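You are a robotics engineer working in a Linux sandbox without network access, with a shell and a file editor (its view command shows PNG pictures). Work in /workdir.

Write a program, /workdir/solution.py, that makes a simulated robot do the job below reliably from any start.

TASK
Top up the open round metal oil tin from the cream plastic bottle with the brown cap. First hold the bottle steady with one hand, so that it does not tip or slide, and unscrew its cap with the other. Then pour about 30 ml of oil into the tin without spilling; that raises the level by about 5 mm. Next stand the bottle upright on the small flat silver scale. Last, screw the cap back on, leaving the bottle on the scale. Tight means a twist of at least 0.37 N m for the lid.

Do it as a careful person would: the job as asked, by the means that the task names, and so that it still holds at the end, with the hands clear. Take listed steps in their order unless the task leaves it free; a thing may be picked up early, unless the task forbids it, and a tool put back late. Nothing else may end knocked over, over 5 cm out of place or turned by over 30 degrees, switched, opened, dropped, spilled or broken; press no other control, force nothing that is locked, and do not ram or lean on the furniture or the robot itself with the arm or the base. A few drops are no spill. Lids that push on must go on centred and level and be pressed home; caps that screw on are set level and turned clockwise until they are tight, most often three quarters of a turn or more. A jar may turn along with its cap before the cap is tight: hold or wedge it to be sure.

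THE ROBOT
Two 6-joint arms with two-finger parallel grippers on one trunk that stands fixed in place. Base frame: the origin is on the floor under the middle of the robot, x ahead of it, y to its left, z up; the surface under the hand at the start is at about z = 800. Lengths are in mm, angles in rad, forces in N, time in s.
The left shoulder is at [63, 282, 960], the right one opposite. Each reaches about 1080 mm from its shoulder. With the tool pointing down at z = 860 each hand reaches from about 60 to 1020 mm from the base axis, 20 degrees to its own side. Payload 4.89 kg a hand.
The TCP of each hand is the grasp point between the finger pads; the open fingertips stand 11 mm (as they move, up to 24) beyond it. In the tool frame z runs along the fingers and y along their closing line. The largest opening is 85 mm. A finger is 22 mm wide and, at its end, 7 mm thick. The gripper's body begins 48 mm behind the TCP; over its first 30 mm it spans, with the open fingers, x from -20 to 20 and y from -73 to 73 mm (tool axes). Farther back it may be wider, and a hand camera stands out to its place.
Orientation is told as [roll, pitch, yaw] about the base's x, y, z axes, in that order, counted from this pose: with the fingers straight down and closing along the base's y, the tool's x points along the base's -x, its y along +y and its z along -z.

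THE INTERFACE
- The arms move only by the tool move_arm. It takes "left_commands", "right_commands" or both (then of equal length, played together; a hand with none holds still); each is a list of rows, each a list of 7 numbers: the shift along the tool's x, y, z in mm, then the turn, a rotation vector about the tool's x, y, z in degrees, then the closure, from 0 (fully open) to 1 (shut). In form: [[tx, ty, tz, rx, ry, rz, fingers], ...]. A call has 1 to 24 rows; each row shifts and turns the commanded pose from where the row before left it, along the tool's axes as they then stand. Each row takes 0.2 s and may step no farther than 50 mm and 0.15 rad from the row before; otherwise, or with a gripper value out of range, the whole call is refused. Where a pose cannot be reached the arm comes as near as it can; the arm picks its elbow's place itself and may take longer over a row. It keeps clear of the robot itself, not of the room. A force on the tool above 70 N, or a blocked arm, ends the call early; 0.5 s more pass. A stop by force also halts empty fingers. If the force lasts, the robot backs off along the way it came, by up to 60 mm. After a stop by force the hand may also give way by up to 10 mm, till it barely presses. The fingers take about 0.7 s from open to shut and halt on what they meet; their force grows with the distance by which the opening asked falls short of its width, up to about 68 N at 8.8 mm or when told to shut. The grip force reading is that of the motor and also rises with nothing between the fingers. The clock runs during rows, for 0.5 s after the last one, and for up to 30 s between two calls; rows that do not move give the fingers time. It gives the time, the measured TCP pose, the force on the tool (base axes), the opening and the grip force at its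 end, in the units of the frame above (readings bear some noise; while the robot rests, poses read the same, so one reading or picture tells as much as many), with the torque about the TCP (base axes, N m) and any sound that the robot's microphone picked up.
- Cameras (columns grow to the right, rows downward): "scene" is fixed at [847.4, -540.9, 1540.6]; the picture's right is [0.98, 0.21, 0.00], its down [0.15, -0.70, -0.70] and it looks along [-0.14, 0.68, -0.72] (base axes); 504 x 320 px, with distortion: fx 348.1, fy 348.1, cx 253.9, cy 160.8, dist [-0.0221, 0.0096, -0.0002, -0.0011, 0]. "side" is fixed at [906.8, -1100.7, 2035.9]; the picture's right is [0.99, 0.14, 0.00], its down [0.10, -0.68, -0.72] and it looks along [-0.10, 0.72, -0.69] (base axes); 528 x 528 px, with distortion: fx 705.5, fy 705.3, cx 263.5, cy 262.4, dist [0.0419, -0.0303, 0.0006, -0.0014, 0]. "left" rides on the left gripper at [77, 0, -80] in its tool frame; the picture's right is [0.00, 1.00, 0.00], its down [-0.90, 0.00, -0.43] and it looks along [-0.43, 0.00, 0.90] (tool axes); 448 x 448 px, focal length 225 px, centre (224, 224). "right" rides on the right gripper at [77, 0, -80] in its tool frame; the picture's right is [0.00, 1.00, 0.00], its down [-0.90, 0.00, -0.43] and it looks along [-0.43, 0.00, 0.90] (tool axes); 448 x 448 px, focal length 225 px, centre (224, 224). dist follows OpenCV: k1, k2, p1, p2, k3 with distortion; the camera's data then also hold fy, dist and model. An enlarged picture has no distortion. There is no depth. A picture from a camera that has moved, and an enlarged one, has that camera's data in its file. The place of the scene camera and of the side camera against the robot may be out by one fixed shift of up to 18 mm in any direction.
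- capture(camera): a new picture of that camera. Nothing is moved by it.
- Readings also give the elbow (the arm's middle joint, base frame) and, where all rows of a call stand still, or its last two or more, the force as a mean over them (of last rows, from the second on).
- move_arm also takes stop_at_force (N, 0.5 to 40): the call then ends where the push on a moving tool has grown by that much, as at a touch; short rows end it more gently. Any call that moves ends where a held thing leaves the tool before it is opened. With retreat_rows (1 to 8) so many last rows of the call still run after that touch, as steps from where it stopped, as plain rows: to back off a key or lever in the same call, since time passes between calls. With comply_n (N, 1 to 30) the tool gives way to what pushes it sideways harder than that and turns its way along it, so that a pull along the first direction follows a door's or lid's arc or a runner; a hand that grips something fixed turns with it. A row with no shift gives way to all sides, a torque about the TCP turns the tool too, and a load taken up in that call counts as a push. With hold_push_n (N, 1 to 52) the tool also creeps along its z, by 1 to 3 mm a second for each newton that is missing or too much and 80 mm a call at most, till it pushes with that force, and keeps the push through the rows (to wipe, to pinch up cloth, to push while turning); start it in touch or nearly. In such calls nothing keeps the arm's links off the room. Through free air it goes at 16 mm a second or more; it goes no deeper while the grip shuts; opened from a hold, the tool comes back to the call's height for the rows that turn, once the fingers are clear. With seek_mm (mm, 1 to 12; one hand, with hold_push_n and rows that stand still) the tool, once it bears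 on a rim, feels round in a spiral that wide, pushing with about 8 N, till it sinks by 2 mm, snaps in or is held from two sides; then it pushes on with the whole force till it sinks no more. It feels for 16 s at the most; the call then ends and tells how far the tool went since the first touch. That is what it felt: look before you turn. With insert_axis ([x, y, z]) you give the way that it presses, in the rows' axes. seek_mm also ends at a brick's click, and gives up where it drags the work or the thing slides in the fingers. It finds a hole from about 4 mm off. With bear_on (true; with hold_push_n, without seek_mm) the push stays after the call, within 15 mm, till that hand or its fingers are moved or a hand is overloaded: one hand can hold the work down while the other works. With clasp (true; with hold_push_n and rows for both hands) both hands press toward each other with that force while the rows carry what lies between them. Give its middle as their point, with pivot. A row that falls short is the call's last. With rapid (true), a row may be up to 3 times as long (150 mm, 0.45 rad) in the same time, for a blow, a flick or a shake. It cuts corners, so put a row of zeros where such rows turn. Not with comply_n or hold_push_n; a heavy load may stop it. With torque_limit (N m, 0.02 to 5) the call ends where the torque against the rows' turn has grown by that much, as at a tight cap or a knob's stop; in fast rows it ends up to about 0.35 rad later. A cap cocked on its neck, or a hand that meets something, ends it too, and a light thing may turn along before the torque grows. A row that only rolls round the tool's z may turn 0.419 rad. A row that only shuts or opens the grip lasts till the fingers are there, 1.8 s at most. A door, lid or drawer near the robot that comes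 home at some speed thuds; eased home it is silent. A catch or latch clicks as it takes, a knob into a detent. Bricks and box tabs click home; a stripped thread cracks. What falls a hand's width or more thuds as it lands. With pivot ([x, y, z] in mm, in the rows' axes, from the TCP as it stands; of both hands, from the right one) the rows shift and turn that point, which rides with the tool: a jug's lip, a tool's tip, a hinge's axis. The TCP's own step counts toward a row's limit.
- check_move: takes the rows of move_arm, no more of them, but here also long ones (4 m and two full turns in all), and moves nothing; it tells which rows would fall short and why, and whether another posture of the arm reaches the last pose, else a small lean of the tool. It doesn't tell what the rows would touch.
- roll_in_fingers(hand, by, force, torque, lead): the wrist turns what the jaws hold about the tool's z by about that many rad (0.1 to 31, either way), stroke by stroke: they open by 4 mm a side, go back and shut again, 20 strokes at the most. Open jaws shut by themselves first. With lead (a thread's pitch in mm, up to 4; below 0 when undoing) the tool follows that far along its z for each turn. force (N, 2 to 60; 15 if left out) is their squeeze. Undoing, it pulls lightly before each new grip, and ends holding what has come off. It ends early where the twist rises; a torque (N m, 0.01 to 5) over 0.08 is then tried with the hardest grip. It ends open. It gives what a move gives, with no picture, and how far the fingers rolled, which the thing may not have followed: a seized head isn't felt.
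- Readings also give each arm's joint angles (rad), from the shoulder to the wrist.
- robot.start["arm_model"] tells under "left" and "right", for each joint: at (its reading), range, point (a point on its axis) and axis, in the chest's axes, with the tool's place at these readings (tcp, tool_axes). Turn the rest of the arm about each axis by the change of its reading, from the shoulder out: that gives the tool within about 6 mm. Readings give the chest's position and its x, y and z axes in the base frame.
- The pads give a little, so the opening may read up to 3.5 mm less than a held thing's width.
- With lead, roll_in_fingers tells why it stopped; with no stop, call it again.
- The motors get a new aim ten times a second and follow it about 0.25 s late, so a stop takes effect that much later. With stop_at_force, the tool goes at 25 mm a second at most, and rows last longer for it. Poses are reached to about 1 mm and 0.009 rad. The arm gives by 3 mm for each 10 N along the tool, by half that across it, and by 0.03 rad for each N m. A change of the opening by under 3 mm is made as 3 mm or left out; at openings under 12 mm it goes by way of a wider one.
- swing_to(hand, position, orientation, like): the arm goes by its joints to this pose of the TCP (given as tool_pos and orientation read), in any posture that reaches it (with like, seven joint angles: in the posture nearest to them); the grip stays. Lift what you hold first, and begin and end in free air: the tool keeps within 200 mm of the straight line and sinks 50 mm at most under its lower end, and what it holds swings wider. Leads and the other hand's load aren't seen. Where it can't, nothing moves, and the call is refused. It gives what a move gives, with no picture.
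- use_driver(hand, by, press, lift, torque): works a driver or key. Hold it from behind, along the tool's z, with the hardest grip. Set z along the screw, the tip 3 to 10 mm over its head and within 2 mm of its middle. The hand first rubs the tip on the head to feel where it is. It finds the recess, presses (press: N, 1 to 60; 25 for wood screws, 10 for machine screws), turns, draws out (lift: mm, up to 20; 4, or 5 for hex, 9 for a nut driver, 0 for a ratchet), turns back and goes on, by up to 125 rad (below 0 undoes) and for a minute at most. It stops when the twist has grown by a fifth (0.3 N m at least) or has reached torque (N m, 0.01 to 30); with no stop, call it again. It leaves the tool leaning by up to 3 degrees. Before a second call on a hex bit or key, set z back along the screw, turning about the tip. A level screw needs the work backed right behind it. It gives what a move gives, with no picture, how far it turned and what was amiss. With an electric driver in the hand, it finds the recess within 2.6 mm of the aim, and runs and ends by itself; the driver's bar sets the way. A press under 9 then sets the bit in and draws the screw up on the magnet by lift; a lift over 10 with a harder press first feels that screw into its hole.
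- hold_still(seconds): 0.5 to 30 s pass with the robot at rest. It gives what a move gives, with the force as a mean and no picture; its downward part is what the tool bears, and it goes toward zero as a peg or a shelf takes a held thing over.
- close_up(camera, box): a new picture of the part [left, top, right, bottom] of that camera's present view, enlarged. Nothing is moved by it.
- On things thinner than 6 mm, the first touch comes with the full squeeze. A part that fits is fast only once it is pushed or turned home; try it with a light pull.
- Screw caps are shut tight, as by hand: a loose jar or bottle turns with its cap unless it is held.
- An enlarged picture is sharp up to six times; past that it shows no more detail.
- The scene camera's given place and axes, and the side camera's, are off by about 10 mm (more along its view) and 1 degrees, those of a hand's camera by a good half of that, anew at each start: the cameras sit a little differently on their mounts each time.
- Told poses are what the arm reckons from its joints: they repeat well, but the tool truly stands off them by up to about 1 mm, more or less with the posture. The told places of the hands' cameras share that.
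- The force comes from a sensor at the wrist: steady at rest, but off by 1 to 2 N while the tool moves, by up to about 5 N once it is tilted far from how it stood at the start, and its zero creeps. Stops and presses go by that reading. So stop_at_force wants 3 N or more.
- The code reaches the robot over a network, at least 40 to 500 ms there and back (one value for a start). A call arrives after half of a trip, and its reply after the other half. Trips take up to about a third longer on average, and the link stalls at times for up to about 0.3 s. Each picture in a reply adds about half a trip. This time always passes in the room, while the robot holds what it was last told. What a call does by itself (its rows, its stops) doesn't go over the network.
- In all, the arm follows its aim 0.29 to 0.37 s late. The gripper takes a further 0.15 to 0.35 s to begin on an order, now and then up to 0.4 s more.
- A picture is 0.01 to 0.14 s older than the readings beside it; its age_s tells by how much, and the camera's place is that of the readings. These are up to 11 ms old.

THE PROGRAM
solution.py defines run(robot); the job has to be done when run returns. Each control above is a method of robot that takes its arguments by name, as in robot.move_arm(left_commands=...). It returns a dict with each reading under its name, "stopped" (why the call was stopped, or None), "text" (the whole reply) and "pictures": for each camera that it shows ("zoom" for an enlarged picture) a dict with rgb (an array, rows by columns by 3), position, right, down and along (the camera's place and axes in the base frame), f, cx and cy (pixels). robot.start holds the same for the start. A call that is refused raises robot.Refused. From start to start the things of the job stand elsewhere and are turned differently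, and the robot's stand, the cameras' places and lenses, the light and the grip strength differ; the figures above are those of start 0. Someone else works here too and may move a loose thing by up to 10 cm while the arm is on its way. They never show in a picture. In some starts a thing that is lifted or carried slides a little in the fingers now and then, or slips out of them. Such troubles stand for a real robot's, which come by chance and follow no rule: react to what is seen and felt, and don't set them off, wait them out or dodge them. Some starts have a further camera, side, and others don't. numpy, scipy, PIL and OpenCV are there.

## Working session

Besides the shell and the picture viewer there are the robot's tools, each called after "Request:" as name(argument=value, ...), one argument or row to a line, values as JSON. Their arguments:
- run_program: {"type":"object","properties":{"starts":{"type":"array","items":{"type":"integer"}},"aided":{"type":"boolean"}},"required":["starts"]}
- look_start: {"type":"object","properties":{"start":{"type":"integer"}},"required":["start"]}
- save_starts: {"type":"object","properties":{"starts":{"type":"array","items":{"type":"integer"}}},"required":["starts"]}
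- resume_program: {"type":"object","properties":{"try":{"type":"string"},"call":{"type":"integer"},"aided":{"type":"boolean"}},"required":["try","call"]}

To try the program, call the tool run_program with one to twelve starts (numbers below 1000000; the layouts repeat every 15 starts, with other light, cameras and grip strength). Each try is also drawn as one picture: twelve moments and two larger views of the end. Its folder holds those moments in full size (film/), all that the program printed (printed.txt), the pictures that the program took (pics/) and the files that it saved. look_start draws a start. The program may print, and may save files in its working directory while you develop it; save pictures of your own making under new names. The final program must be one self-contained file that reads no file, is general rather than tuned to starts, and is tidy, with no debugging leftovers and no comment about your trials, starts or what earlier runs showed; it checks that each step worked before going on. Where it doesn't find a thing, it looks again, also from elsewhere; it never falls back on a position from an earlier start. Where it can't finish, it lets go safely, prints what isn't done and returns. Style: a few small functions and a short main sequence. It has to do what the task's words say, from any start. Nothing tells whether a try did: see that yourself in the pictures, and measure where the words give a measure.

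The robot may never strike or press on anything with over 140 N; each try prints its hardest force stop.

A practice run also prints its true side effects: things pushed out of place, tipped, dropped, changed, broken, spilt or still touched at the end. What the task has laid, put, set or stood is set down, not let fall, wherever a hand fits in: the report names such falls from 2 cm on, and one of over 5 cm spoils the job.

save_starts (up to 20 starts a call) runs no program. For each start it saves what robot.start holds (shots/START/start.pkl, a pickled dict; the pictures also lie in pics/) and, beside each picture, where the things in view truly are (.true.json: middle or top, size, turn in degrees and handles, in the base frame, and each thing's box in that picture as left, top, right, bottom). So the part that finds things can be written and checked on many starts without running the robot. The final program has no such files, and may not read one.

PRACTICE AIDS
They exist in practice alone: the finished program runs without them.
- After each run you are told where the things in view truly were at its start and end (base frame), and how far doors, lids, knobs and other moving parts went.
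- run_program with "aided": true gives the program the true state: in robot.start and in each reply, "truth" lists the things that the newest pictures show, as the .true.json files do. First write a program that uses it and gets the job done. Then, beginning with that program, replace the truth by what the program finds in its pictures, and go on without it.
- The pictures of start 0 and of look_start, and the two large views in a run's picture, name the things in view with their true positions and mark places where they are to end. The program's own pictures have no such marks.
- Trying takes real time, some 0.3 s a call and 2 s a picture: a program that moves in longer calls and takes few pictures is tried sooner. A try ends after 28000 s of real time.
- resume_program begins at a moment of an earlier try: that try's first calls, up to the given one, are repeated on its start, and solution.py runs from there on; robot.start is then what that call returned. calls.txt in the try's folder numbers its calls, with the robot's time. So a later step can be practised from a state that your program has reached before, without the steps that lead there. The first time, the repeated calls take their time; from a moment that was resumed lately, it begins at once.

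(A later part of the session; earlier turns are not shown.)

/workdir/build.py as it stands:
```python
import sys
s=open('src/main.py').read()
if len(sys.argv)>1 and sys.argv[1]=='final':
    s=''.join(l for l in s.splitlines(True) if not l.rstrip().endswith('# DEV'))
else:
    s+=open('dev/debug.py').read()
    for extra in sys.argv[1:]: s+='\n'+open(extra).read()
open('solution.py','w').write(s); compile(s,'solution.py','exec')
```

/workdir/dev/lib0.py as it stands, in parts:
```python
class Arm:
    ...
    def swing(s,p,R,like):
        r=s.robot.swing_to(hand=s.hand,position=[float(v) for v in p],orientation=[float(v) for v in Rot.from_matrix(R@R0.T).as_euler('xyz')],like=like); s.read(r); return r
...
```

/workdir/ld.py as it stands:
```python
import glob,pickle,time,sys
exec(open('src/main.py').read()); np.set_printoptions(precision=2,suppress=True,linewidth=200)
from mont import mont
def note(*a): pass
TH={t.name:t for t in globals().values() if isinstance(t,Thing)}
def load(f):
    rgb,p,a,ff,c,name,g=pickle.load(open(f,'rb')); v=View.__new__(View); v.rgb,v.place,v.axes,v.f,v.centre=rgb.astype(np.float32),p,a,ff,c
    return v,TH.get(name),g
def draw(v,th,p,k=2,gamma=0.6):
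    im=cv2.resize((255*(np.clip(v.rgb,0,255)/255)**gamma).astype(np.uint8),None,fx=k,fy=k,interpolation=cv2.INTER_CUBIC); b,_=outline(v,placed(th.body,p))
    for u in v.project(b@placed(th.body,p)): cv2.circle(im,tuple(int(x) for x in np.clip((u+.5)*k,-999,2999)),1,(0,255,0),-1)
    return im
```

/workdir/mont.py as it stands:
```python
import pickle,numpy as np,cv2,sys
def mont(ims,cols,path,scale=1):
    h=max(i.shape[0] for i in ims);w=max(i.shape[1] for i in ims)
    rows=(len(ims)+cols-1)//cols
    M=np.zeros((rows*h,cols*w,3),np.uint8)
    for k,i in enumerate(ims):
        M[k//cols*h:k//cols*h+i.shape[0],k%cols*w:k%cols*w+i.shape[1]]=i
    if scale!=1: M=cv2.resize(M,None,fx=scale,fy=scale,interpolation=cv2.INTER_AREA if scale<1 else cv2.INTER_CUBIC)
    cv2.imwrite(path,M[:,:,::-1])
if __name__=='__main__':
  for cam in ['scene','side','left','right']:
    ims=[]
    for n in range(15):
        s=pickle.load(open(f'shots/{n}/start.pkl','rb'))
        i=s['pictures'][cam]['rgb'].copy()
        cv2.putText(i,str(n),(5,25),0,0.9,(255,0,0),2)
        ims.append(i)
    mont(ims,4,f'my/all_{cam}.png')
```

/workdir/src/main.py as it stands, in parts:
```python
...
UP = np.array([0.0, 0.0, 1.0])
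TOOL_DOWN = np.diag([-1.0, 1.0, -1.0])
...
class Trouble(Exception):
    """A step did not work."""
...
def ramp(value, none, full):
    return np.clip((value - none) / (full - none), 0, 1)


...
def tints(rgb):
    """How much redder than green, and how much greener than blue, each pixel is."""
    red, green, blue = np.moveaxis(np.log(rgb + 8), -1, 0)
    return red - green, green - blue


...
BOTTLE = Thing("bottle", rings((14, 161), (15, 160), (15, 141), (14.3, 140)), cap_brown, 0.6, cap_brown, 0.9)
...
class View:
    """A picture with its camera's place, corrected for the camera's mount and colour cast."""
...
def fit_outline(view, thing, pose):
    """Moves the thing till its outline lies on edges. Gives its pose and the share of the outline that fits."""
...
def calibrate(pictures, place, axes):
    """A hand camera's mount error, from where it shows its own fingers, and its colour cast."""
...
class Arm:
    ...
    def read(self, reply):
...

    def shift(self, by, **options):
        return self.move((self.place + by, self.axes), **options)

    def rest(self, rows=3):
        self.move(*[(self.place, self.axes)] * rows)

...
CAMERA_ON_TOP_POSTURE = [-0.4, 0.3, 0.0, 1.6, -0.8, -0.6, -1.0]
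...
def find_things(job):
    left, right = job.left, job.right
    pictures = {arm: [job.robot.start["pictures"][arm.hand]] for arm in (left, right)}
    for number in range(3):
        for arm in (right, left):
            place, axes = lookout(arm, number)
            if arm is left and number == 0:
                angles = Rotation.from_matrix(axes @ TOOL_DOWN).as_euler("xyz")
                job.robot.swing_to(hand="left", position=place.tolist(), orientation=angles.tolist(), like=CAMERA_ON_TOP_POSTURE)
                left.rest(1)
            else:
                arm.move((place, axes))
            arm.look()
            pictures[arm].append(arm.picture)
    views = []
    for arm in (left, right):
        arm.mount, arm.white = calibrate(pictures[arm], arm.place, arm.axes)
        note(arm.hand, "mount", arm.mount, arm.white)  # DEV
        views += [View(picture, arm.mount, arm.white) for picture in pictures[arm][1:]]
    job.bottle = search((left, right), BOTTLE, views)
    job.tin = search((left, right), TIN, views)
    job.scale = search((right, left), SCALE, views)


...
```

Request:
run_program(
  starts=[15,16,17,18,19,21,22,23],
)

```text
start 15: the program ran to its end; ended at 8 s after 6 calls; force stops 0; side effects: none; picture: runs/012_start15/film.png
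truly, at the start (base frame, mm): bottle of rust guard oil middle [812.0, 137.0, 879.0], turned 17.0 degrees; open oil tin middle [977.0, 118.0, 820.0], turned 131.0 degrees; small parts scale pan top [953.0, -100.0, 818.0], turned -90.0 degrees; lid middle [812.0, 137.0, 953.0], turned 17.0 degrees; round boring tool bit middle [527.0, -15.0, 806.0], turned -90.0 degrees; cleaning sponge middle [640.0, -180.0, 816.0]; steel parts tray middle [550.0, 145.0, 817.0], turned -90.0 degrees; round boring tool bit middle [617.0, -15.0, 806.0], turned -90.0 degrees
truly, at the end (base frame, mm): bottle of rust guard oil middle [812.0, 137.0, 879.0], turned 17.0 degrees; open oil tin middle [977.0, 118.0, 820.0], turned 131.0 degrees; small parts scale pan top [953.0, -100.0, 818.0], turned -90.0 degrees; lid middle [812.0, 137.0, 953.0], turned 17.0 degrees; cleaning sponge middle [640.0, -180.0, 816.0]; steel parts tray middle [550.0, 145.0, 817.0], turned -90.0 degrees; spanner middle [793.0, -120.0, 804.0], turned -89.0 degrees; small parts scale tare button middle [849.0, -155.0, 819.0], slid to -0.0 (shut 0.0, open 2.0); oiling brush middle [600.0, -500.0, 808.0], turned -90.0 degrees; nozzle of the short torch neck middle [810.0, -482.0, 809.0], turned -148.0 degrees; round boring tool bit middle [617.0, -15.0, 806.0], turned -90.0 degrees; nozzle of the long torch neck middle [796.0, -510.0, 809.0], turned -128.0 degrees; round boring tool bit middle [527.0, -15.0, 806.0], turned -90.0 degrees; short torch neck middle [843.0, -501.0, 809.0], turned -148.0 degrees; bag of torch necks and nozzles middle [864.0, -511.0, 805.0]; long torch neck middle [844.0, -527.0, 809.0], turned -128.0 degrees
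truly, parts that move: small parts scale tare button slides from 0 (shut) to 2 (open) mm: -0 at the start, -0 to -0 on the way, -0 at the end
TROUBLE the left hand does not reach its aim

start 16: the program ran to its end; ended at 7 s after 6 calls; force stops 0; side effects: none; picture: runs/012_start16/film.png
truly, at the start (base frame, mm): bottle of rust guard oil middle [767.0, 81.0, 879.0], turned 151.0 degrees; open oil tin middle [954.0, 126.0, 820.0], turned -102.0 degrees; small parts scale pan top [903.0, -100.0, 818.0], turned -90.0 degrees; cleaning sponge middle [590.0, -180.0, 816.0]; spanner middle [743.0, -120.0, 804.0], turned -89.0 degrees; steel parts tray middle [500.0, 145.0, 817.0], turned -90.0 degrees; small parts scale tare button middle [799.0, -155.0, 819.0], slid to -0.0 (shut 0.0, open 2.0); lid middle [767.0, 81.0, 953.0], turned 151.0 degrees; round boring tool bit middle [567.0, -15.0, 806.0], turned -90.0 degrees; oiling brush middle [550.0, -500.0, 808.0], turned -90.0 degrees; round boring tool bit middle [477.0, -15.0, 806.0], turned -90.0 degrees; nozzle of the short torch neck middle [760.0, -483.0, 809.0], turned -148.0 degrees; nozzle of the long torch neck middle [746.0, -510.0, 809.0], turned -128.0 degrees; small parts scale middle [885.0, -100.0, 809.0], turned -90.0 degrees; short torch neck middle [793.0, -501.0, 809.0], turned -148.0 degrees; bag of torch necks and nozzles middle [814.0, -511.0, 805.0]
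truly, at the end (base frame, mm): bottle of rust guard oil middle [767.0, 81.0, 879.0], turned 151.0 degrees; open oil tin middle [954.0, 126.0, 820.0], turned -102.0 degrees; small parts scale pan top [903.0, -100.0, 818.0], turned -90.0 degrees; lid middle [767.0, 81.0, 953.0], turned 151.0 degrees; cleaning sponge middle [590.0, -180.0, 816.0]; steel parts tray middle [500.0, 145.0, 817.0], turned -90.0 degrees; small parts scale tare button middle [799.0, -155.0, 819.0], slid to -0.0 (shut 0.0, open 2.0); spanner middle [743.0, -120.0, 804.0], turned -89.0 degrees; nozzle of the short torch neck middle [760.0, -483.0, 809.0], turned -148.0 degrees; oiling brush middle [550.0, -500.0, 808.0], turned -90.0 degrees; nozzle of the long torch neck middle [746.0, -510.0, 809.0], turned -128.0 degrees; round boring tool bit middle [567.0, -15.0, 806.0], turned -90.0 degrees; short torch neck middle [793.0, -501.0, 809.0], turned -148.0 degrees; bag of torch necks and nozzles middle [814.0, -511.0, 805.0]; small parts scale middle [885.0, -100.0, 809.0], turned -90.0 degrees; long torch neck middle [794.0, -527.0, 809.0], turned -128.0 degrees
truly, parts that move: small parts scale tare button slides from 0 (shut) to 2 (open) mm: -0 at the start, -0 to -0 on the way, -0 at the end
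TROUBLE the left hand does not reach its aim

start 17: the program ran to its end; ended at 7 s after 6 calls; force stops 0; side effects: none; picture: runs/012_start17/film.png
truly, at the start (base frame, mm): bottle of rust guard oil middle [753.0, 194.0, 879.0], turned 131.0 degrees; open oil tin middle [870.0, 76.0, 820.0], turned 76.0 degrees; small parts scale pan top [903.0, -100.0, 818.0], turned -90.0 degrees; lid middle [753.0, 194.0, 953.0], turned 131.0 degrees; round boring tool bit middle [477.0, -15.0, 806.0], turned -90.0 degrees; steel parts tray middle [500.0, 145.0, 817.0], turned -90.0 degrees; cleaning sponge middle [590.0, -180.0, 816.0]; round boring tool bit middle [567.0, -15.0, 806.0], turned -90.0 degrees
truly, at the end (base frame, mm): bottle of rust guard oil middle [753.0, 194.0, 879.0], turned 131.0 degrees; open oil tin middle [870.0, 76.0, 820.0], turned 76.0 degrees; small parts scale pan top [903.0, -100.0, 818.0], turned -90.0 degrees; lid middle [753.0, 194.0, 953.0], turned 131.0 degrees; cleaning sponge middle [590.0, -180.0, 816.0]; steel parts tray middle [500.0, 145.0, 817.0], turned -90.0 degrees; small parts scale tare button middle [799.0, -155.0, 819.0], slid to -0.0 (shut 0.0, open 2.0); spanner middle [743.0, -120.0, 804.0], turned -89.0 degrees; nozzle of the short torch neck middle [760.0, -482.0, 809.0], turned -148.0 degrees; oiling brush middle [550.0, -500.0, 808.0], turned -90.0 degrees; nozzle of the long torch neck middle [746.0, -510.0, 809.0], turned -128.0 degrees; round boring tool bit middle [567.0, -15.0, 806.0], turned -90.0 degrees; short torch neck middle [793.0, -501.0, 809.0], turned -148.0 degrees; bag of torch necks and nozzles middle [814.0, -511.0, 805.0]; small parts scale middle [885.0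, -100.0, 809.0], turned -90.0 degrees; long torch neck middle [794.0, -527.0, 809.0], turned -128.0 degrees
truly, parts that move: small parts scale tare button slides from 0 (shut) to 2 (open) mm: -0 at the start, -0 to -0 on the way, -0 at the end
TROUBLE the left hand does not reach its aim

start 18: the program ran to its end; ended at 9 s after 6 calls; force stops 0; side effects: none; picture: runs/012_start18/film.png
truly, at the start (base frame, mm): bottle of rust guard oil middle [620.0, -144.0, 879.0], turned 25.0 degrees; open oil tin middle [810.0, 184.0, 820.0], turned 55.0 degrees; small parts scale pan top [903.0, -150.0, 818.0], turned -90.0 degrees; steel parts tray middle [500.0, 95.0, 817.0], turned -90.0 degrees; lid middle [620.0, -144.0, 953.0], turned 25.0 degrees; round boring tool bit middle [567.0, -65.0, 806.0], turned -90.0 degrees; round boring tool bit middle [477.0, -65.0, 806.0], turned -90.0 degrees; cleaning sponge middle [590.0, -230.0, 816.0]; oiling brush middle [550.0, -550.0, 808.0], turned -90.0 degrees; nozzle of the short torch neck middle [760.0, -533.0, 809.0], turned -148.0 degrees; nozzle of the long torch neck middle [746.0, -560.0, 809.0], turned -128.0 degrees; small parts scale tare button middle [799.0, -205.0, 819.0], slid to -0.0 (shut 0.0, open 2.0); spanner middle [743.0, -170.0, 804.0], turned -89.0 degrees; short torch neck middle [793.0, -551.0, 809.0], turned -148.0 degrees
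truly, at the end (base frame, mm): bottle of rust guard oil middle [620.0, -144.0, 879.0], turned 25.0 degrees; open oil tin middle [810.0, 184.0, 820.0], turned 55.0 degrees; small parts scale pan top [903.0, -150.0, 818.0], turned -90.0 degrees; lid middle [620.0, -144.0, 953.0], turned 25.0 degrees; cleaning sponge middle [590.0, -230.0, 816.0]; spanner middle [743.0, -170.0, 804.0], turned -89.0 degrees; small parts scale tare button middle [799.0, -205.0, 819.0], slid to -0.0 (shut 0.0, open 2.0); steel parts tray middle [500.0, 95.0, 817.0], turned -90.0 degrees; round boring tool bit middle [567.0, -65.0, 806.0], turned -90.0 degrees; round boring tool bit middle [477.0, -65.0, 806.0], turned -90.0 degrees; small parts scale middle [885.0, -150.0, 809.0], turned -90.0 degrees; nozzle of the short torch neck middle [760.0, -533.0, 809.0], turned -148.0 degrees; oiling brush middle [550.0, -550.0, 808.0], turned -90.0 degrees; nozzle of the long torch neck middle [746.0, -560.0, 809.0], turned -128.0 degrees; short torch neck middle [793.0, -551.0, 809.0], turned -148.0 degrees; bag of torch necks and nozzles middle [814.0, -561.0, 805.0]
truly, parts that move: small parts scale tare button slides from 0 (shut) to 2 (open) mm: -0 at the start, -0 to -0 on the way, -0 at the end
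TROUBLE the left hand does not reach its aim

start 19: the program ran to its end; ended at 7 s after 6 calls; force stops 0; side effects: none; picture: runs/012_start19/film.png
truly, at the start (base frame, mm): bottle of rust guard oil middle [809.0, 127.0, 879.0], turned 141.0 degrees; open oil tin middle [813.0, 241.0, 820.0], turned 85.0 degrees; small parts scale pan top [903.0, -100.0, 818.0], turned -90.0 degrees; cleaning sponge middle [590.0, -180.0, 816.0]; round boring tool bit middle [477.0, -15.0, 806.0], turned -90.0 degrees; round boring tool bit middle [567.0, -15.0, 806.0], turned -90.0 degrees; spanner middle [743.0, -120.0, 804.0], turned -89.0 degrees; steel parts tray middle [500.0, 145.0, 817.0], turned -90.0 degrees; lid middle [809.0, 127.0, 953.0], turned 141.0 degrees; small parts scale tare button middle [799.0, -155.0, 819.0], slid to -0.0 (shut 0.0, open 2.0); oiling brush middle [550.0, -500.0, 808.0], turned -90.0 degrees
truly, at the end (base frame, mm): bottle of rust guard oil middle [809.0, 127.0, 879.0], turned 141.0 degrees; open oil tin middle [813.0, 241.0, 820.0], turned 85.0 degrees; small parts scale pan top [903.0, -100.0, 818.0], turned -90.0 degrees; lid middle [809.0, 127.0, 953.0], turned 141.0 degrees; cleaning sponge middle [590.0, -180.0, 816.0]; steel parts tray middle [500.0, 145.0, 817.0], turned -90.0 degrees; small parts scale tare button middle [799.0, -155.0, 819.0], slid to -0.0 (shut 0.0, open 2.0); spanner middle [743.0, -120.0, 804.0], turned -89.0 degrees; nozzle of the short torch neck middle [760.0, -483.0, 809.0], turned -148.0 degrees; oiling brush middle [550.0, -500.0, 808.0], turned -90.0 degrees; nozzle of the long torch neck middle [746.0, -510.0, 809.0], turned -128.0 degrees; round boring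 tool bit middle [567.0, -15.0, 806.0], turned -90.0 degrees; short torch neck middle [793.0, -501.0, 809.0], turned -148.0 degrees; bag of torch necks and nozzles middle [814.0, -511.0, 805.0]; small parts scale middle [885.0, -100.0, 809.0], turned -90.0 degrees; long torch neck middle [794.0, -527.0, 809.0], turned -128.0 degrees
truly, parts that move: small parts scale tare button slides from 0 (shut) to 2 (open) mm: -0 at the start, -0 to -0 on the way, -0 at the end
TROUBLE the left hand does not reach its aim

start 21: the program ran to its end; ended at 7 s after 6 calls; force stops 0; side effects: none; picture: runs/012_start21/film.png
truly, at the start (base frame, mm): bottle of rust guard oil middle [797.0, 58.0, 879.0], turned -106.0 degrees; open oil tin middle [805.0, 163.0, 820.0], turned -19.0 degrees; small parts scale pan top [853.0, -100.0, 818.0], turned -90.0 degrees; cleaning sponge middle [540.0, -180.0, 816.0]; spanner middle [693.0, -120.0, 804.0], turned -89.0 degrees; steel parts tray middle [450.0, 145.0, 817.0], turned -90.0 degrees; lid middle [797.0, 58.0, 953.0], turned -106.0 degrees; small parts scale tare button middle [749.0, -155.0, 819.0], slid to -0.0 (shut 0.0, open 2.0); round boring tool bit middle [517.0, -15.0, 806.0], turned -90.0 degrees; round boring tool bit middle [427.0, -15.0, 806.0], turned -90.0 degrees; small parts scale middle [835.0, -100.0, 809.0], turned -90.0 degrees
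truly, at the end (base frame, mm): bottle of rust guard oil middle [797.0, 58.0, 879.0], turned -106.0 degrees; open oil tin middle [805.0, 163.0, 820.0], turned -19.0 degrees; small parts scale pan top [853.0, -100.0, 818.0], turned -90.0 degrees; cleaning sponge middle [540.0, -180.0, 816.0]; small parts scale tare button middle [749.0, -155.0, 819.0], slid to -0.0 (shut 0.0, open 2.0); lid middle [797.0, 58.0, 953.0], turned -106.0 degrees; spanner middle [693.0, -120.0, 804.0], turned -89.0 degrees; steel parts tray middle [450.0, 145.0, 817.0], turned -90.0 degrees; nozzle of the short torch neck middle [710.0, -483.0, 809.0], turned -148.0 degrees; nozzle of the long torch neck middle [696.0, -510.0, 809.0], turned -128.0 degrees; short torch neck middle [743.0, -501.0, 809.0], turned -148.0 degrees; small parts scale middle [835.0, -100.0, 809.0], turned -90.0 degrees; oiling brush middle [500.0, -500.0, 808.0], turned -90.0 degrees; bag of torch necks and nozzles middle [764.0, -511.0, 805.0]; feed bracket with lead screw middle [924.0, -396.0, 845.0], turned 10.0 degrees; long torch neck middle [744.0, -527.0, 809.0], turned -128.0 degrees
truly, parts that move: small parts scale tare button slides from 0 (shut) to 2 (open) mm: -0 at the start, -0 to -0 on the way, -0 at the end
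TROUBLE the left hand does not reach its aim

start 22: the program ran to its end; ended at 9 s after 6 calls; force stops 0; side effects: none; picture: runs/012_start22/film.png
truly, at the start (base frame, mm): bottle of rust guard oil middle [738.0, 241.0, 879.0], turned 86.0 degrees; open oil tin middle [849.0, 143.0, 820.0], turned 165.0 degrees; small parts scale pan top [903.0, -100.0, 818.0], turned -90.0 degrees; cleaning sponge middle [590.0, -180.0, 816.0]; round boring tool bit middle [567.0, -15.0, 806.0], turned -90.0 degrees; round boring tool bit middle [477.0, -15.0, 806.0], turned -90.0 degrees; lid middle [738.0, 241.0, 953.0], turned 86.0 degrees; spanner middle [743.0, -120.0, 804.0], turned -89.0 degrees; small parts scale tare button middle [799.0, -155.0, 819.0], slid to -0.0 (shut 0.0, open 2.0); steel parts tray middle [500.0, 145.0, 817.0], turned -90.0 degrees
truly, at the end (base frame, mm): bottle of rust guard oil middle [738.0, 241.0, 879.0], turned 86.0 degrees; open oil tin middle [849.0, 143.0, 820.0], turned 165.0 degrees; small parts scale pan top [903.0, -100.0, 818.0], turned -90.0 degrees; lid middle [738.0, 241.0, 953.0], turned 86.0 degrees; cleaning sponge middle [590.0, -180.0, 816.0]; steel parts tray middle [500.0, 145.0, 817.0], turned -90.0 degrees; small parts scale tare button middle [799.0, -155.0, 819.0], slid to -0.0 (shut 0.0, open 2.0); spanner middle [743.0, -120.0, 804.0], turned -89.0 degrees; nozzle of the short torch neck middle [760.0, -482.0, 809.0], turned -148.0 degrees; oiling brush middle [550.0, -500.0, 808.0], turned -90.0 degrees; nozzle of the long torch neck middle [746.0, -510.0, 809.0], turned -128.0 degrees; round boring tool bit middle [567.0, -15.0, 806.0], turned -90.0 degrees; short torch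 neck middle [793.0, -501.0, 809.0], turned -148.0 degrees; bag of torch necks and nozzles middle [814.0, -511.0, 805.0]; small parts scale middle [885.0, -100.0, 809.0], turned -90.0 degrees; long torch neck middle [794.0, -527.0, 809.0], turned -128.0 degrees
truly, parts that move: small parts scale tare button slides from 0 (shut) to 2 (open) mm: -0 at the start, -0 to -0 on the way, -0 at the end; lead screw turns from 0 (shut) to -24840 (open) degrees: -0 at the start, -0 to -0 on the way, -0 at the end
TROUBLE the left hand does not reach its aim

start 23: the program ran to its end; ended at 8 s after 6 calls; force stops 0; side effects: none; picture: runs/012_start23/film.png
truly, at the start (base frame, mm): bottle of rust guard oil middle [820.0, 83.0, 879.0], turned -7.0 degrees; open oil tin middle [914.0, 217.0, 820.0], turned 130.0 degrees; small parts scale pan top [953.0, -50.0, 818.0], turned -90.0 degrees; cleaning sponge middle [640.0, -130.0, 816.0]; lid middle [820.0, 83.0, 953.0], turned -7.0 degrees; steel parts tray middle [550.0, 195.0, 817.0], turned -90.0 degrees; oiling brush middle [600.0, -450.0, 808.0], turned -90.0 degrees; round boring tool bit middle [528.0, 35.0, 806.0], turned -90.0 degrees; round boring tool bit middle [618.0, 35.0, 806.0], turned -90.0 degrees; spanner middle [793.0, -70.0, 804.0], turned -89.0 degrees
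truly, at the end (base frame, mm): bottle of rust guard oil middle [820.0, 83.0, 879.0], turned -7.0 degrees; open oil tin middle [914.0, 217.0, 820.0], turned 130.0 degrees; small parts scale pan top [953.0, -50.0, 818.0], turned -90.0 degrees; steel parts tray middle [550.0, 195.0, 817.0], turned -90.0 degrees; cleaning sponge middle [640.0, -130.0, 816.0]; lid middle [820.0, 83.0, 953.0], turned -7.0 degrees; oiling brush middle [600.0, -450.0, 808.0], turned -90.0 degrees; nozzle of the short torch neck middle [810.0, -433.0, 809.0], turned -148.0 degrees; nozzle of the long torch neck middle [796.0, -460.0, 809.0], turned -128.0 degrees; round boring tool bit middle [618.0, 35.0, 806.0], turned -90.0 degrees; spanner middle [793.0, -70.0, 804.0], turned -89.0 degrees; small parts scale tare button middle [849.0, -105.0, 819.0], slid to -0.0 (shut 0.0, open 2.0); round boring tool bit middle [528.0, 35.0, 806.0], turned -90.0 degrees; short torch neck middle [843.0, -451.0, 809.0], turned -148.0 degrees; long torch neck middle [844.0, -477.0, 809.0], turned -128.0 degrees; bag of torch necks and nozzles middle [864.0, -461.0, 805.0]
truly, parts that move: small parts scale tare button slides from 0 (shut) to 2 (open) mm: -0 at the start, -0 to -0 on the way, -0 at the end
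TROUBLE the left hand does not reach its aim
```

```bash
cd /workdir && python - <<'E'
s=open('src/main.py').read()
s=s.replace('''                angles = Rotation.from_matrix(axes @ TOOL_DOWN).as_euler("xyz")
                job.robot.swing_to(hand="left", position=place.tolist(), orientation=angles.tolist(), like=CAMERA_ON_TOP_POSTURE)
                left.rest(1)
''','''                left.swing(place, axes, CAMERA_ON_TOP_POSTURE)
''')
s=s.replace('''    def shift(self, by, **options):''','''    def swing(self, place, axes, posture):
        angles = Rotation.from_matrix(axes @ TOOL_DOWN).as_euler("xyz").tolist()
        if self.read(self.robot.swing_to(hand=self.hand, position=place.tolist(), orientation=angles, like=posture)):
            raise Trouble(f"the {self.hand} arm was stopped in its swing")

    def shift(self, by, **options):''')
open('src/main.py','w').write(s)
E
python build.py; rm -rf runs/012_*
```

```text
(no output)
```

Request:
run_program(
  starts=[15,18],
)

```text
start 15: the program ran to its end; ended at 103 s after 78 calls; force stops 0; side effects: oil bottle is still touched; oil bottle/cap is still touched; picture: runs/013_start15/film.png
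truly, at the start (base frame, mm): bottle of rust guard oil middle [812.0, 137.0, 879.0], turned 17.0 degrees; open oil tin middle [977.0, 118.0, 820.0], turned 131.0 degrees; small parts scale pan top [953.0, -100.0, 818.0], turned -90.0 degrees; lid middle [812.0, 137.0, 953.0], turned 17.0 degrees; round boring tool bit middle [527.0, -15.0, 806.0], turned -90.0 degrees; cleaning sponge middle [640.0, -180.0, 816.0]; steel parts tray middle [550.0, 145.0, 817.0], turned -90.0 degrees; round boring tool bit middle [617.0, -15.0, 806.0], turned -90.0 degrees
truly, at the end (base frame, mm): bottle of rust guard oil middle [812.0, 136.0, 879.0], turned 16.0 degrees; open oil tin middle [977.0, 118.0, 820.0], turned 131.0 degrees; small parts scale pan top [953.0, -100.0, 818.0], turned -90.0 degrees; lid middle [813.0, 137.0, 978.0], turned -44.0 degrees; round boring tool bit middle [617.0, -15.0, 806.0], turned -90.0 degrees; steel parts tray middle [550.0, 145.0, 817.0], turned -90.0 degrees; spanner middle [793.0, -120.0, 804.0], turned -89.0 degrees; small parts scale middle [935.0, -100.0, 809.0], turned -90.0 degrees; small parts scale tare button middle [849.0, -155.0, 819.0], slid to -0.0 (shut 0.0, open 2.0); round boring tool bit middle [527.0, -15.0, 806.0], turned -90.0 degrees; cleaning sponge middle [640.0, -180.0, 816.0]
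truly, parts that move: small parts scale tare button slides from 0 (shut) to 2 (open) mm: -0 at the start, -0 to -0 on the way, -0 at the end
TROUBLE the cap is not in the hand

start 18: the program ran to its end; ended at 52 s after 57 calls; force stops 0; side effects: none; picture: runs/013_start18/film.png
truly, at the start (base frame, mm): bottle of rust guard oil middle [620.0, -144.0, 879.0], turned 25.0 degrees; open oil tin middle [810.0, 184.0, 820.0], turned 55.0 degrees; small parts scale pan top [903.0, -150.0, 818.0], turned -90.0 degrees; steel parts tray middle [500.0, 95.0, 817.0], turned -90.0 degrees; lid middle [620.0, -144.0, 953.0], turned 25.0 degrees; round boring tool bit middle [567.0, -65.0, 806.0], turned -90.0 degrees; round boring tool bit middle [477.0, -65.0, 806.0], turned -90.0 degrees; cleaning sponge middle [590.0, -230.0, 816.0]; oiling brush middle [550.0, -550.0, 808.0], turned -90.0 degrees; nozzle of the short torch neck middle [760.0, -533.0, 809.0], turned -148.0 degrees; nozzle of the long torch neck middle [746.0, -560.0, 809.0], turned -128.0 degrees; small parts scale tare button middle [799.0, -205.0, 819.0], slid to -0.0 (shut 0.0, open 2.0); spanner middle [743.0, -170.0, 804.0], turned -89.0 degrees; short torch neck middle [793.0, -551.0, 809.0], turned -148.0 degrees
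truly, at the end (base frame, mm): bottle of rust guard oil middle [620.0, -144.0, 879.0], turned 25.0 degrees; open oil tin middle [810.0, 184.0, 820.0], turned 55.0 degrees; small parts scale pan top [903.0, -150.0, 818.0], turned -90.0 degrees; lid middle [620.0, -144.0, 953.0], turned 25.0 degrees; round boring tool bit middle [567.0, -65.0, 806.0], turned -90.0 degrees; round boring tool bit middle [477.0, -65.0, 806.0], turned -90.0 degrees; steel parts tray middle [500.0, 95.0, 817.0], turned -90.0 degrees; cleaning sponge middle [590.0, -230.0, 816.0]; spanner middle [743.0, -170.0, 804.0], turned -89.0 degrees; small parts scale tare button middle [799.0, -205.0, 819.0], slid to -0.0 (shut 0.0, open 2.0); small parts scale middle [885.0, -150.0, 809.0], turned -90.0 degrees
truly, parts that move: small parts scale tare button slides from 0 (shut) to 2 (open) mm: -0 at the start, -0 to -0 on the way, -0 at the end
TROUBLE the bottle did not stay in place
```

```bash
cd /workdir && grep -v '   \. ' runs/013_start15/log.txt | tail -5;  grep -v '   \. ' runs/013_start18/log.txt | head -32; python - <<'E'
import cv2
from mont import mont
fs=[f'runs/013_start15/fit{k:03}.jpg' for k in(9,10)]+[f'runs/013_start18/fit{k:03}.jpg' for k in(1,2,3,4,5,6,7,8)]
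mont([cv2.imread(f)[:,:,::-1] for f in fs],5,'my/a.png',0.7)
E
```

```text
  87.2    pull -8.1
 100.8    pull -0.2
 102.1    fit 9 right bottle's collar [811.61 136.26 800.37] d [-1.23  0.28 -0.9 ] 1.0
 102.1    fit 10 right cap [813.91 135.56 825.47] d [ 2.58 -0.89 -1.44] 0.36
 102.1 TROUBLE the cap is not in the hand
   0.0 == find_things
  17.3 left mount [ 3.38  5.57 -7.11  0.06  0.08  0.48] [1.04 1.01 0.95]
  17.3 right mount [-2.42  2.94  5.08  0.15 -0.03 -0.14] [1.02 1.02 0.96]
  17.3    spot bottle 620.0 -147.5 0 0.122
  17.3    fit 1 right bottle [ 620.19 -143.38  798.37] d [ 0.19  4.12 -1.63] 0.85
  17.3    spot tin 812.5 185.0 0 0.549
  17.3    fit 2 left tin [812.86 184.04 801.63] d [ 0.36 -0.96  1.63] 0.97
  17.3    spot scale 890.0 -150.0 0 0.639
  17.3    fit 3 right scale [ 878.71 -148.24  800.21    0.28] d [-11.29   1.76   0.21   0.28] 0.93
  17.3 == hold_bottle
  22.4    fit 4 left bottle [ 620.41 -143.52  800.88] d [ 0.23 -0.14  2.51] 0.71
  24.7    fit 5 left bottle [ 648.09 -170.68  782.58] d [ 27.67 -27.16 -18.3 ] 0.6
  27.3    spot bottle 605.0 -127.5 0 0.453
  27.3    fit 6 left bottle [ 629.99 -152.16  770.48] d [ 24.99 -24.66 -29.52] 0.19
  27.3    spot bottle 617.5 -140.0 0 0.258
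  27.3    fit 7 left bottle [ 620.16 -143.32  800.79] d [ 2.66 -3.32  0.79] 0.72
  29.7    fit 8 left bottle [ 620.38 -143.56  801.07] d [ 0.22 -0.24  0.28] 0.71
  32.1    fit 9 left bottle [ 648.29 -170.01  782.91] d [ 27.91 -26.45 -18.16] 0.56
  34.6    spot bottle 605.0 -127.5 0 0.404
  34.6    fit 10 left bottle [ 627.42 -150.57  772.8 ] d [ 22.42 -23.07 -27.2 ] 0.22
  34.6    spot bottle 620.0 -142.5 0 0.253
  34.6    fit 11 left bottle [ 620.51 -143.47  800.84] d [ 0.51 -0.97  0.84] 0.74
  37.1    fit 12 left bottle [ 620.36 -143.46  800.95] d [-0.15  0.01  0.12] 0.74
  39.4    fit 13 left bottle [ 639.51 -164.46  787.32] d [ 19.15 -21.01 -13.64] 0.47
  42.1    spot bottle 605.0 -127.5 0 0.429
  42.1    fit 14 left bottle [ 634.79 -156.21  766.67] d [ 29.79 -28.71 -33.33] 0.24
  42.1    spot bottle 620.0 -142.5 0 0.257
  42.1    fit 15 left bottle [ 620.33 -143.1   800.96] d [ 0.33 -0.6   0.96] 0.72
  44.5    fit 16 left bottle [ 620.29 -143.15  800.96] d [-0.04 -0.05 -0.  ] 0.69
  46.8    fit 17 left bottle [ 649.09 -171.2   782.3 ] d [ 28.8  -28.05 -18.66] 0.58
  49.6    spot bottle 605.0 -127.5 0 0.438
  49.6    fit 18 left bottle [ 705.22 -226.45  701.54] d [100.22 -98.95 -98.46] 0.47
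```

View /workdir/my/a.png

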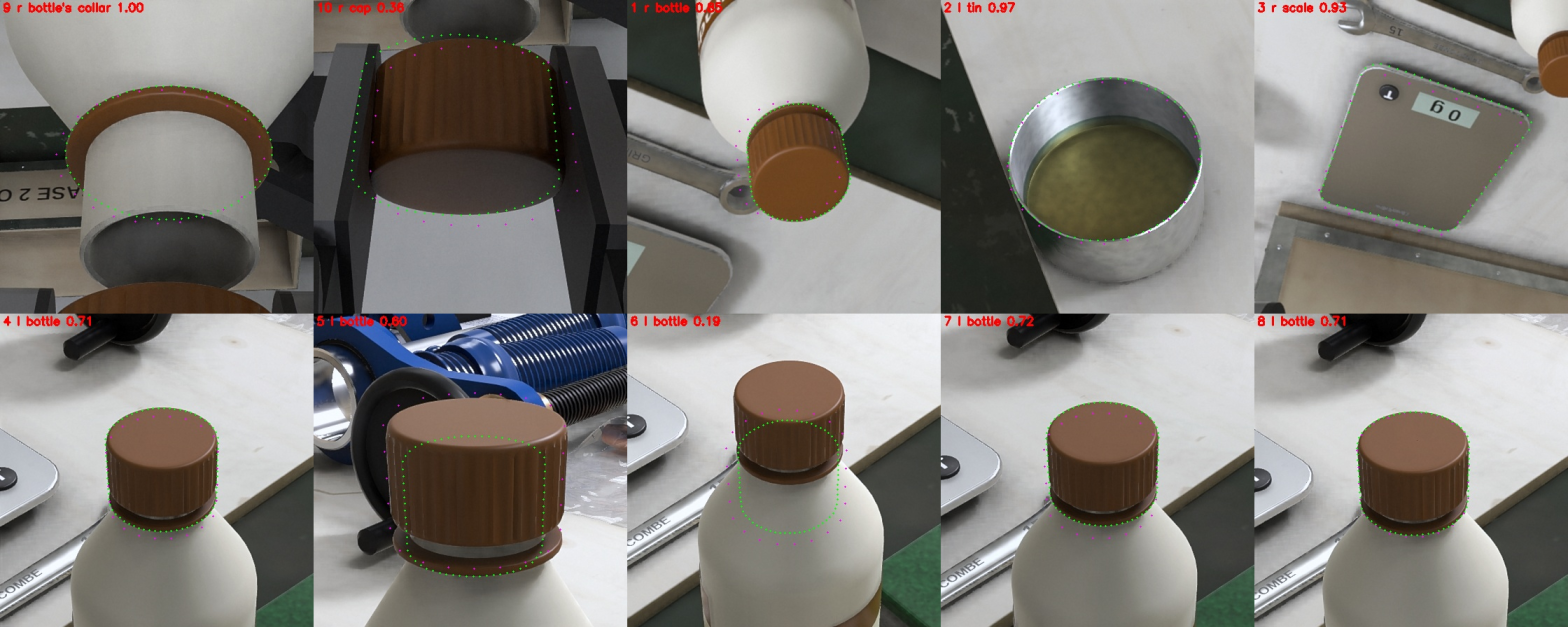

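```bash
cd /workdir && cat > t17.py <<'E'
exec(open('ld.py').read())
import os
if not os.path.exists('my/capset.pkl'):
    S=[]
    for d in sorted(glob.glob('runs/00[89]_*'),key=lambda s:int(s.split('start')[1])):
        D=pickle.load(open(d+'/data.pkl','rb'))
        C={h:calibrate([D[h+str(k)]['pic'] for k in range(4)],D[h+'3']['p'],D[h+'3']['R']) for h in('left','right')}
        for k,h in(('prez','left'),('atz','left'),('abovez','right'),('downz','right')):
            S.append((d[9:]+k,View(D[k]['pic'],*C[h]),np.array([t for t in D[k]['truth'] if t['name']=='lid'][0]['centre'])-153*UP))
    for n in(4,5,9,13,17): S.append((f's18_{n}',load(f'runs/013_start18/fit{n:03}.pkl')[0],np.array([620,-144,800.])))
    pickle.dump([(a,v.__dict__,c) for a,v,c in S],open('my/capset.pkl','wb'))
S=[]
for a,dd,c in pickle.load(open('my/capset.pkl','rb')): v=View.__new__(View); v.__dict__=dd; S.append((a,v,c))
def t2(rgb,o):
    r,g,b=np.moveaxis(np.log(rgb+o),-1,0); return r-g,g-b
F={'old':cap_brown,'red.05-.3':lambda c:ramp(tints(c)[0],0.05,0.3),'red.08-.25':lambda c:ramp(tints(c)[0],0.08,0.25),'red o3':lambda c:ramp(t2(c,3)[0],0.08,0.28),
 'hue':lambda c:ramp(t2(c,4)[0]-0.4*np.maximum(t2(c,4)[1],0),0.02,0.18)}
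if __name__=='__main__':
  rng=np.random.default_rng(0)
  for name,f in F.items():
    E=[];Q=[]
    for a,v,c in S:
        p,q=fit_outline(v,BOTTLE._replace(edges=f),c+rng.normal(0,2,3)); E.append(p-c); Q.append(q)
    E=np.array(E); n=np.linalg.norm(E,axis=1); print(name,'bad',[(S[i][0],round(n[i],1)) for i in np.where(n>3)[0]],'minq',np.sort(Q)[:5],'meanq',np.mean(Q).round(2),'\n   mean',E[:56].reshape(14,4,3).mean(0).ravel(),'\n   sd',E[:56].reshape(14,4,3).std(0).ravel())
  sel=[S[i][1] for i in(3,12,13,15,57)]+[load('runs/013_start15/fit010.pkl')[0]]
  mont([np.clip(v.rgb,0,255).astype(np.uint8) for v in sel]+[np.dstack([(255*F[k](v.rgb)).astype(np.uint8)]*3) for k in('red.05-.3','hue') for v in sel],6,'my/a.png',0.55)
E
python t17.py
```

```text
old bad [('start3prez', np.float64(21.0)), ('start3atz', np.float64(10.3)), ('start3downz', np.float64(16.0)), ('start5prez', np.float64(31.0)), ('start6prez', np.float64(27.8)), ('start7atz', np.float64(11.1)), ('start13downz', np.float64(30.4)), ('start14downz', np.float64(3.5)), ('s18_5', np.float64(31.4)), ('s18_9', np.float64(22.8)), ('s18_13', np.float64(40.0)), ('s18_17', np.float64(49.7))] minq [0.44 0.46 0.49 0.5  0.53] meanq 0.76 
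   mean [ 4.39 -3.19 -1.77  0.95 -1.2  -0.62  0.01  0.05 -0.33  3.28  0.98 -2.05] 
   sd [9.09 5.74 2.98 2.88 2.43 0.97 0.69 0.37 0.88 7.07 2.62 3.73]
red.05-.3 bad [] minq [0.6  0.67 0.67 0.68 0.68] meanq 0.82 
   mean [-0.45 -0.02 -0.22 -0.29 -0.24 -0.36 -0.21 -0.07 -0.09  0.28  0.15 -0.55] 
   sd [0.9  0.58 0.89 0.7  0.58 0.71 0.66 0.38 0.86 0.79 0.39 0.8 ]
red.08-.25 bad [('start14downz', np.float64(20.7)), ('s18_9', np.float64(27.1))] minq [0.29 0.33 0.54 0.68 0.69] meanq 0.8 
   mean [-0.68  0.   -0.16 -0.38 -0.21 -0.32 -0.26 -0.09 -0.04  1.41  0.63 -0.92] 
   sd [0.69 0.43 0.86 0.68 0.57 0.71 0.65 0.38 0.86 4.62 1.96 1.86]
red o3 bad [('s18_13', np.float64(26.7))] minq [0.31 0.58 0.65 0.69 0.69] meanq 0.81 
   mean [-0.64  0.05 -0.15 -0.34 -0.22 -0.34 -0.23 -0.08 -0.07  0.28  0.15 -0.55] 
   sd [0.84 0.56 0.88 0.69 0.57 0.71 0.66 0.39 0.86 0.81 0.4  0.81]
hue bad [] minq [0.64 0.64 0.67 0.68 0.69] meanq 0.82 
   mean [-0.52  0.   -0.19 -0.34 -0.22 -0.33 -0.19 -0.09 -0.09  0.29  0.13 -0.55] 
   sd [0.89 0.58 0.87 0.7  0.58 0.69 0.64 0.35 0.82 0.75 0.31 0.78]
```

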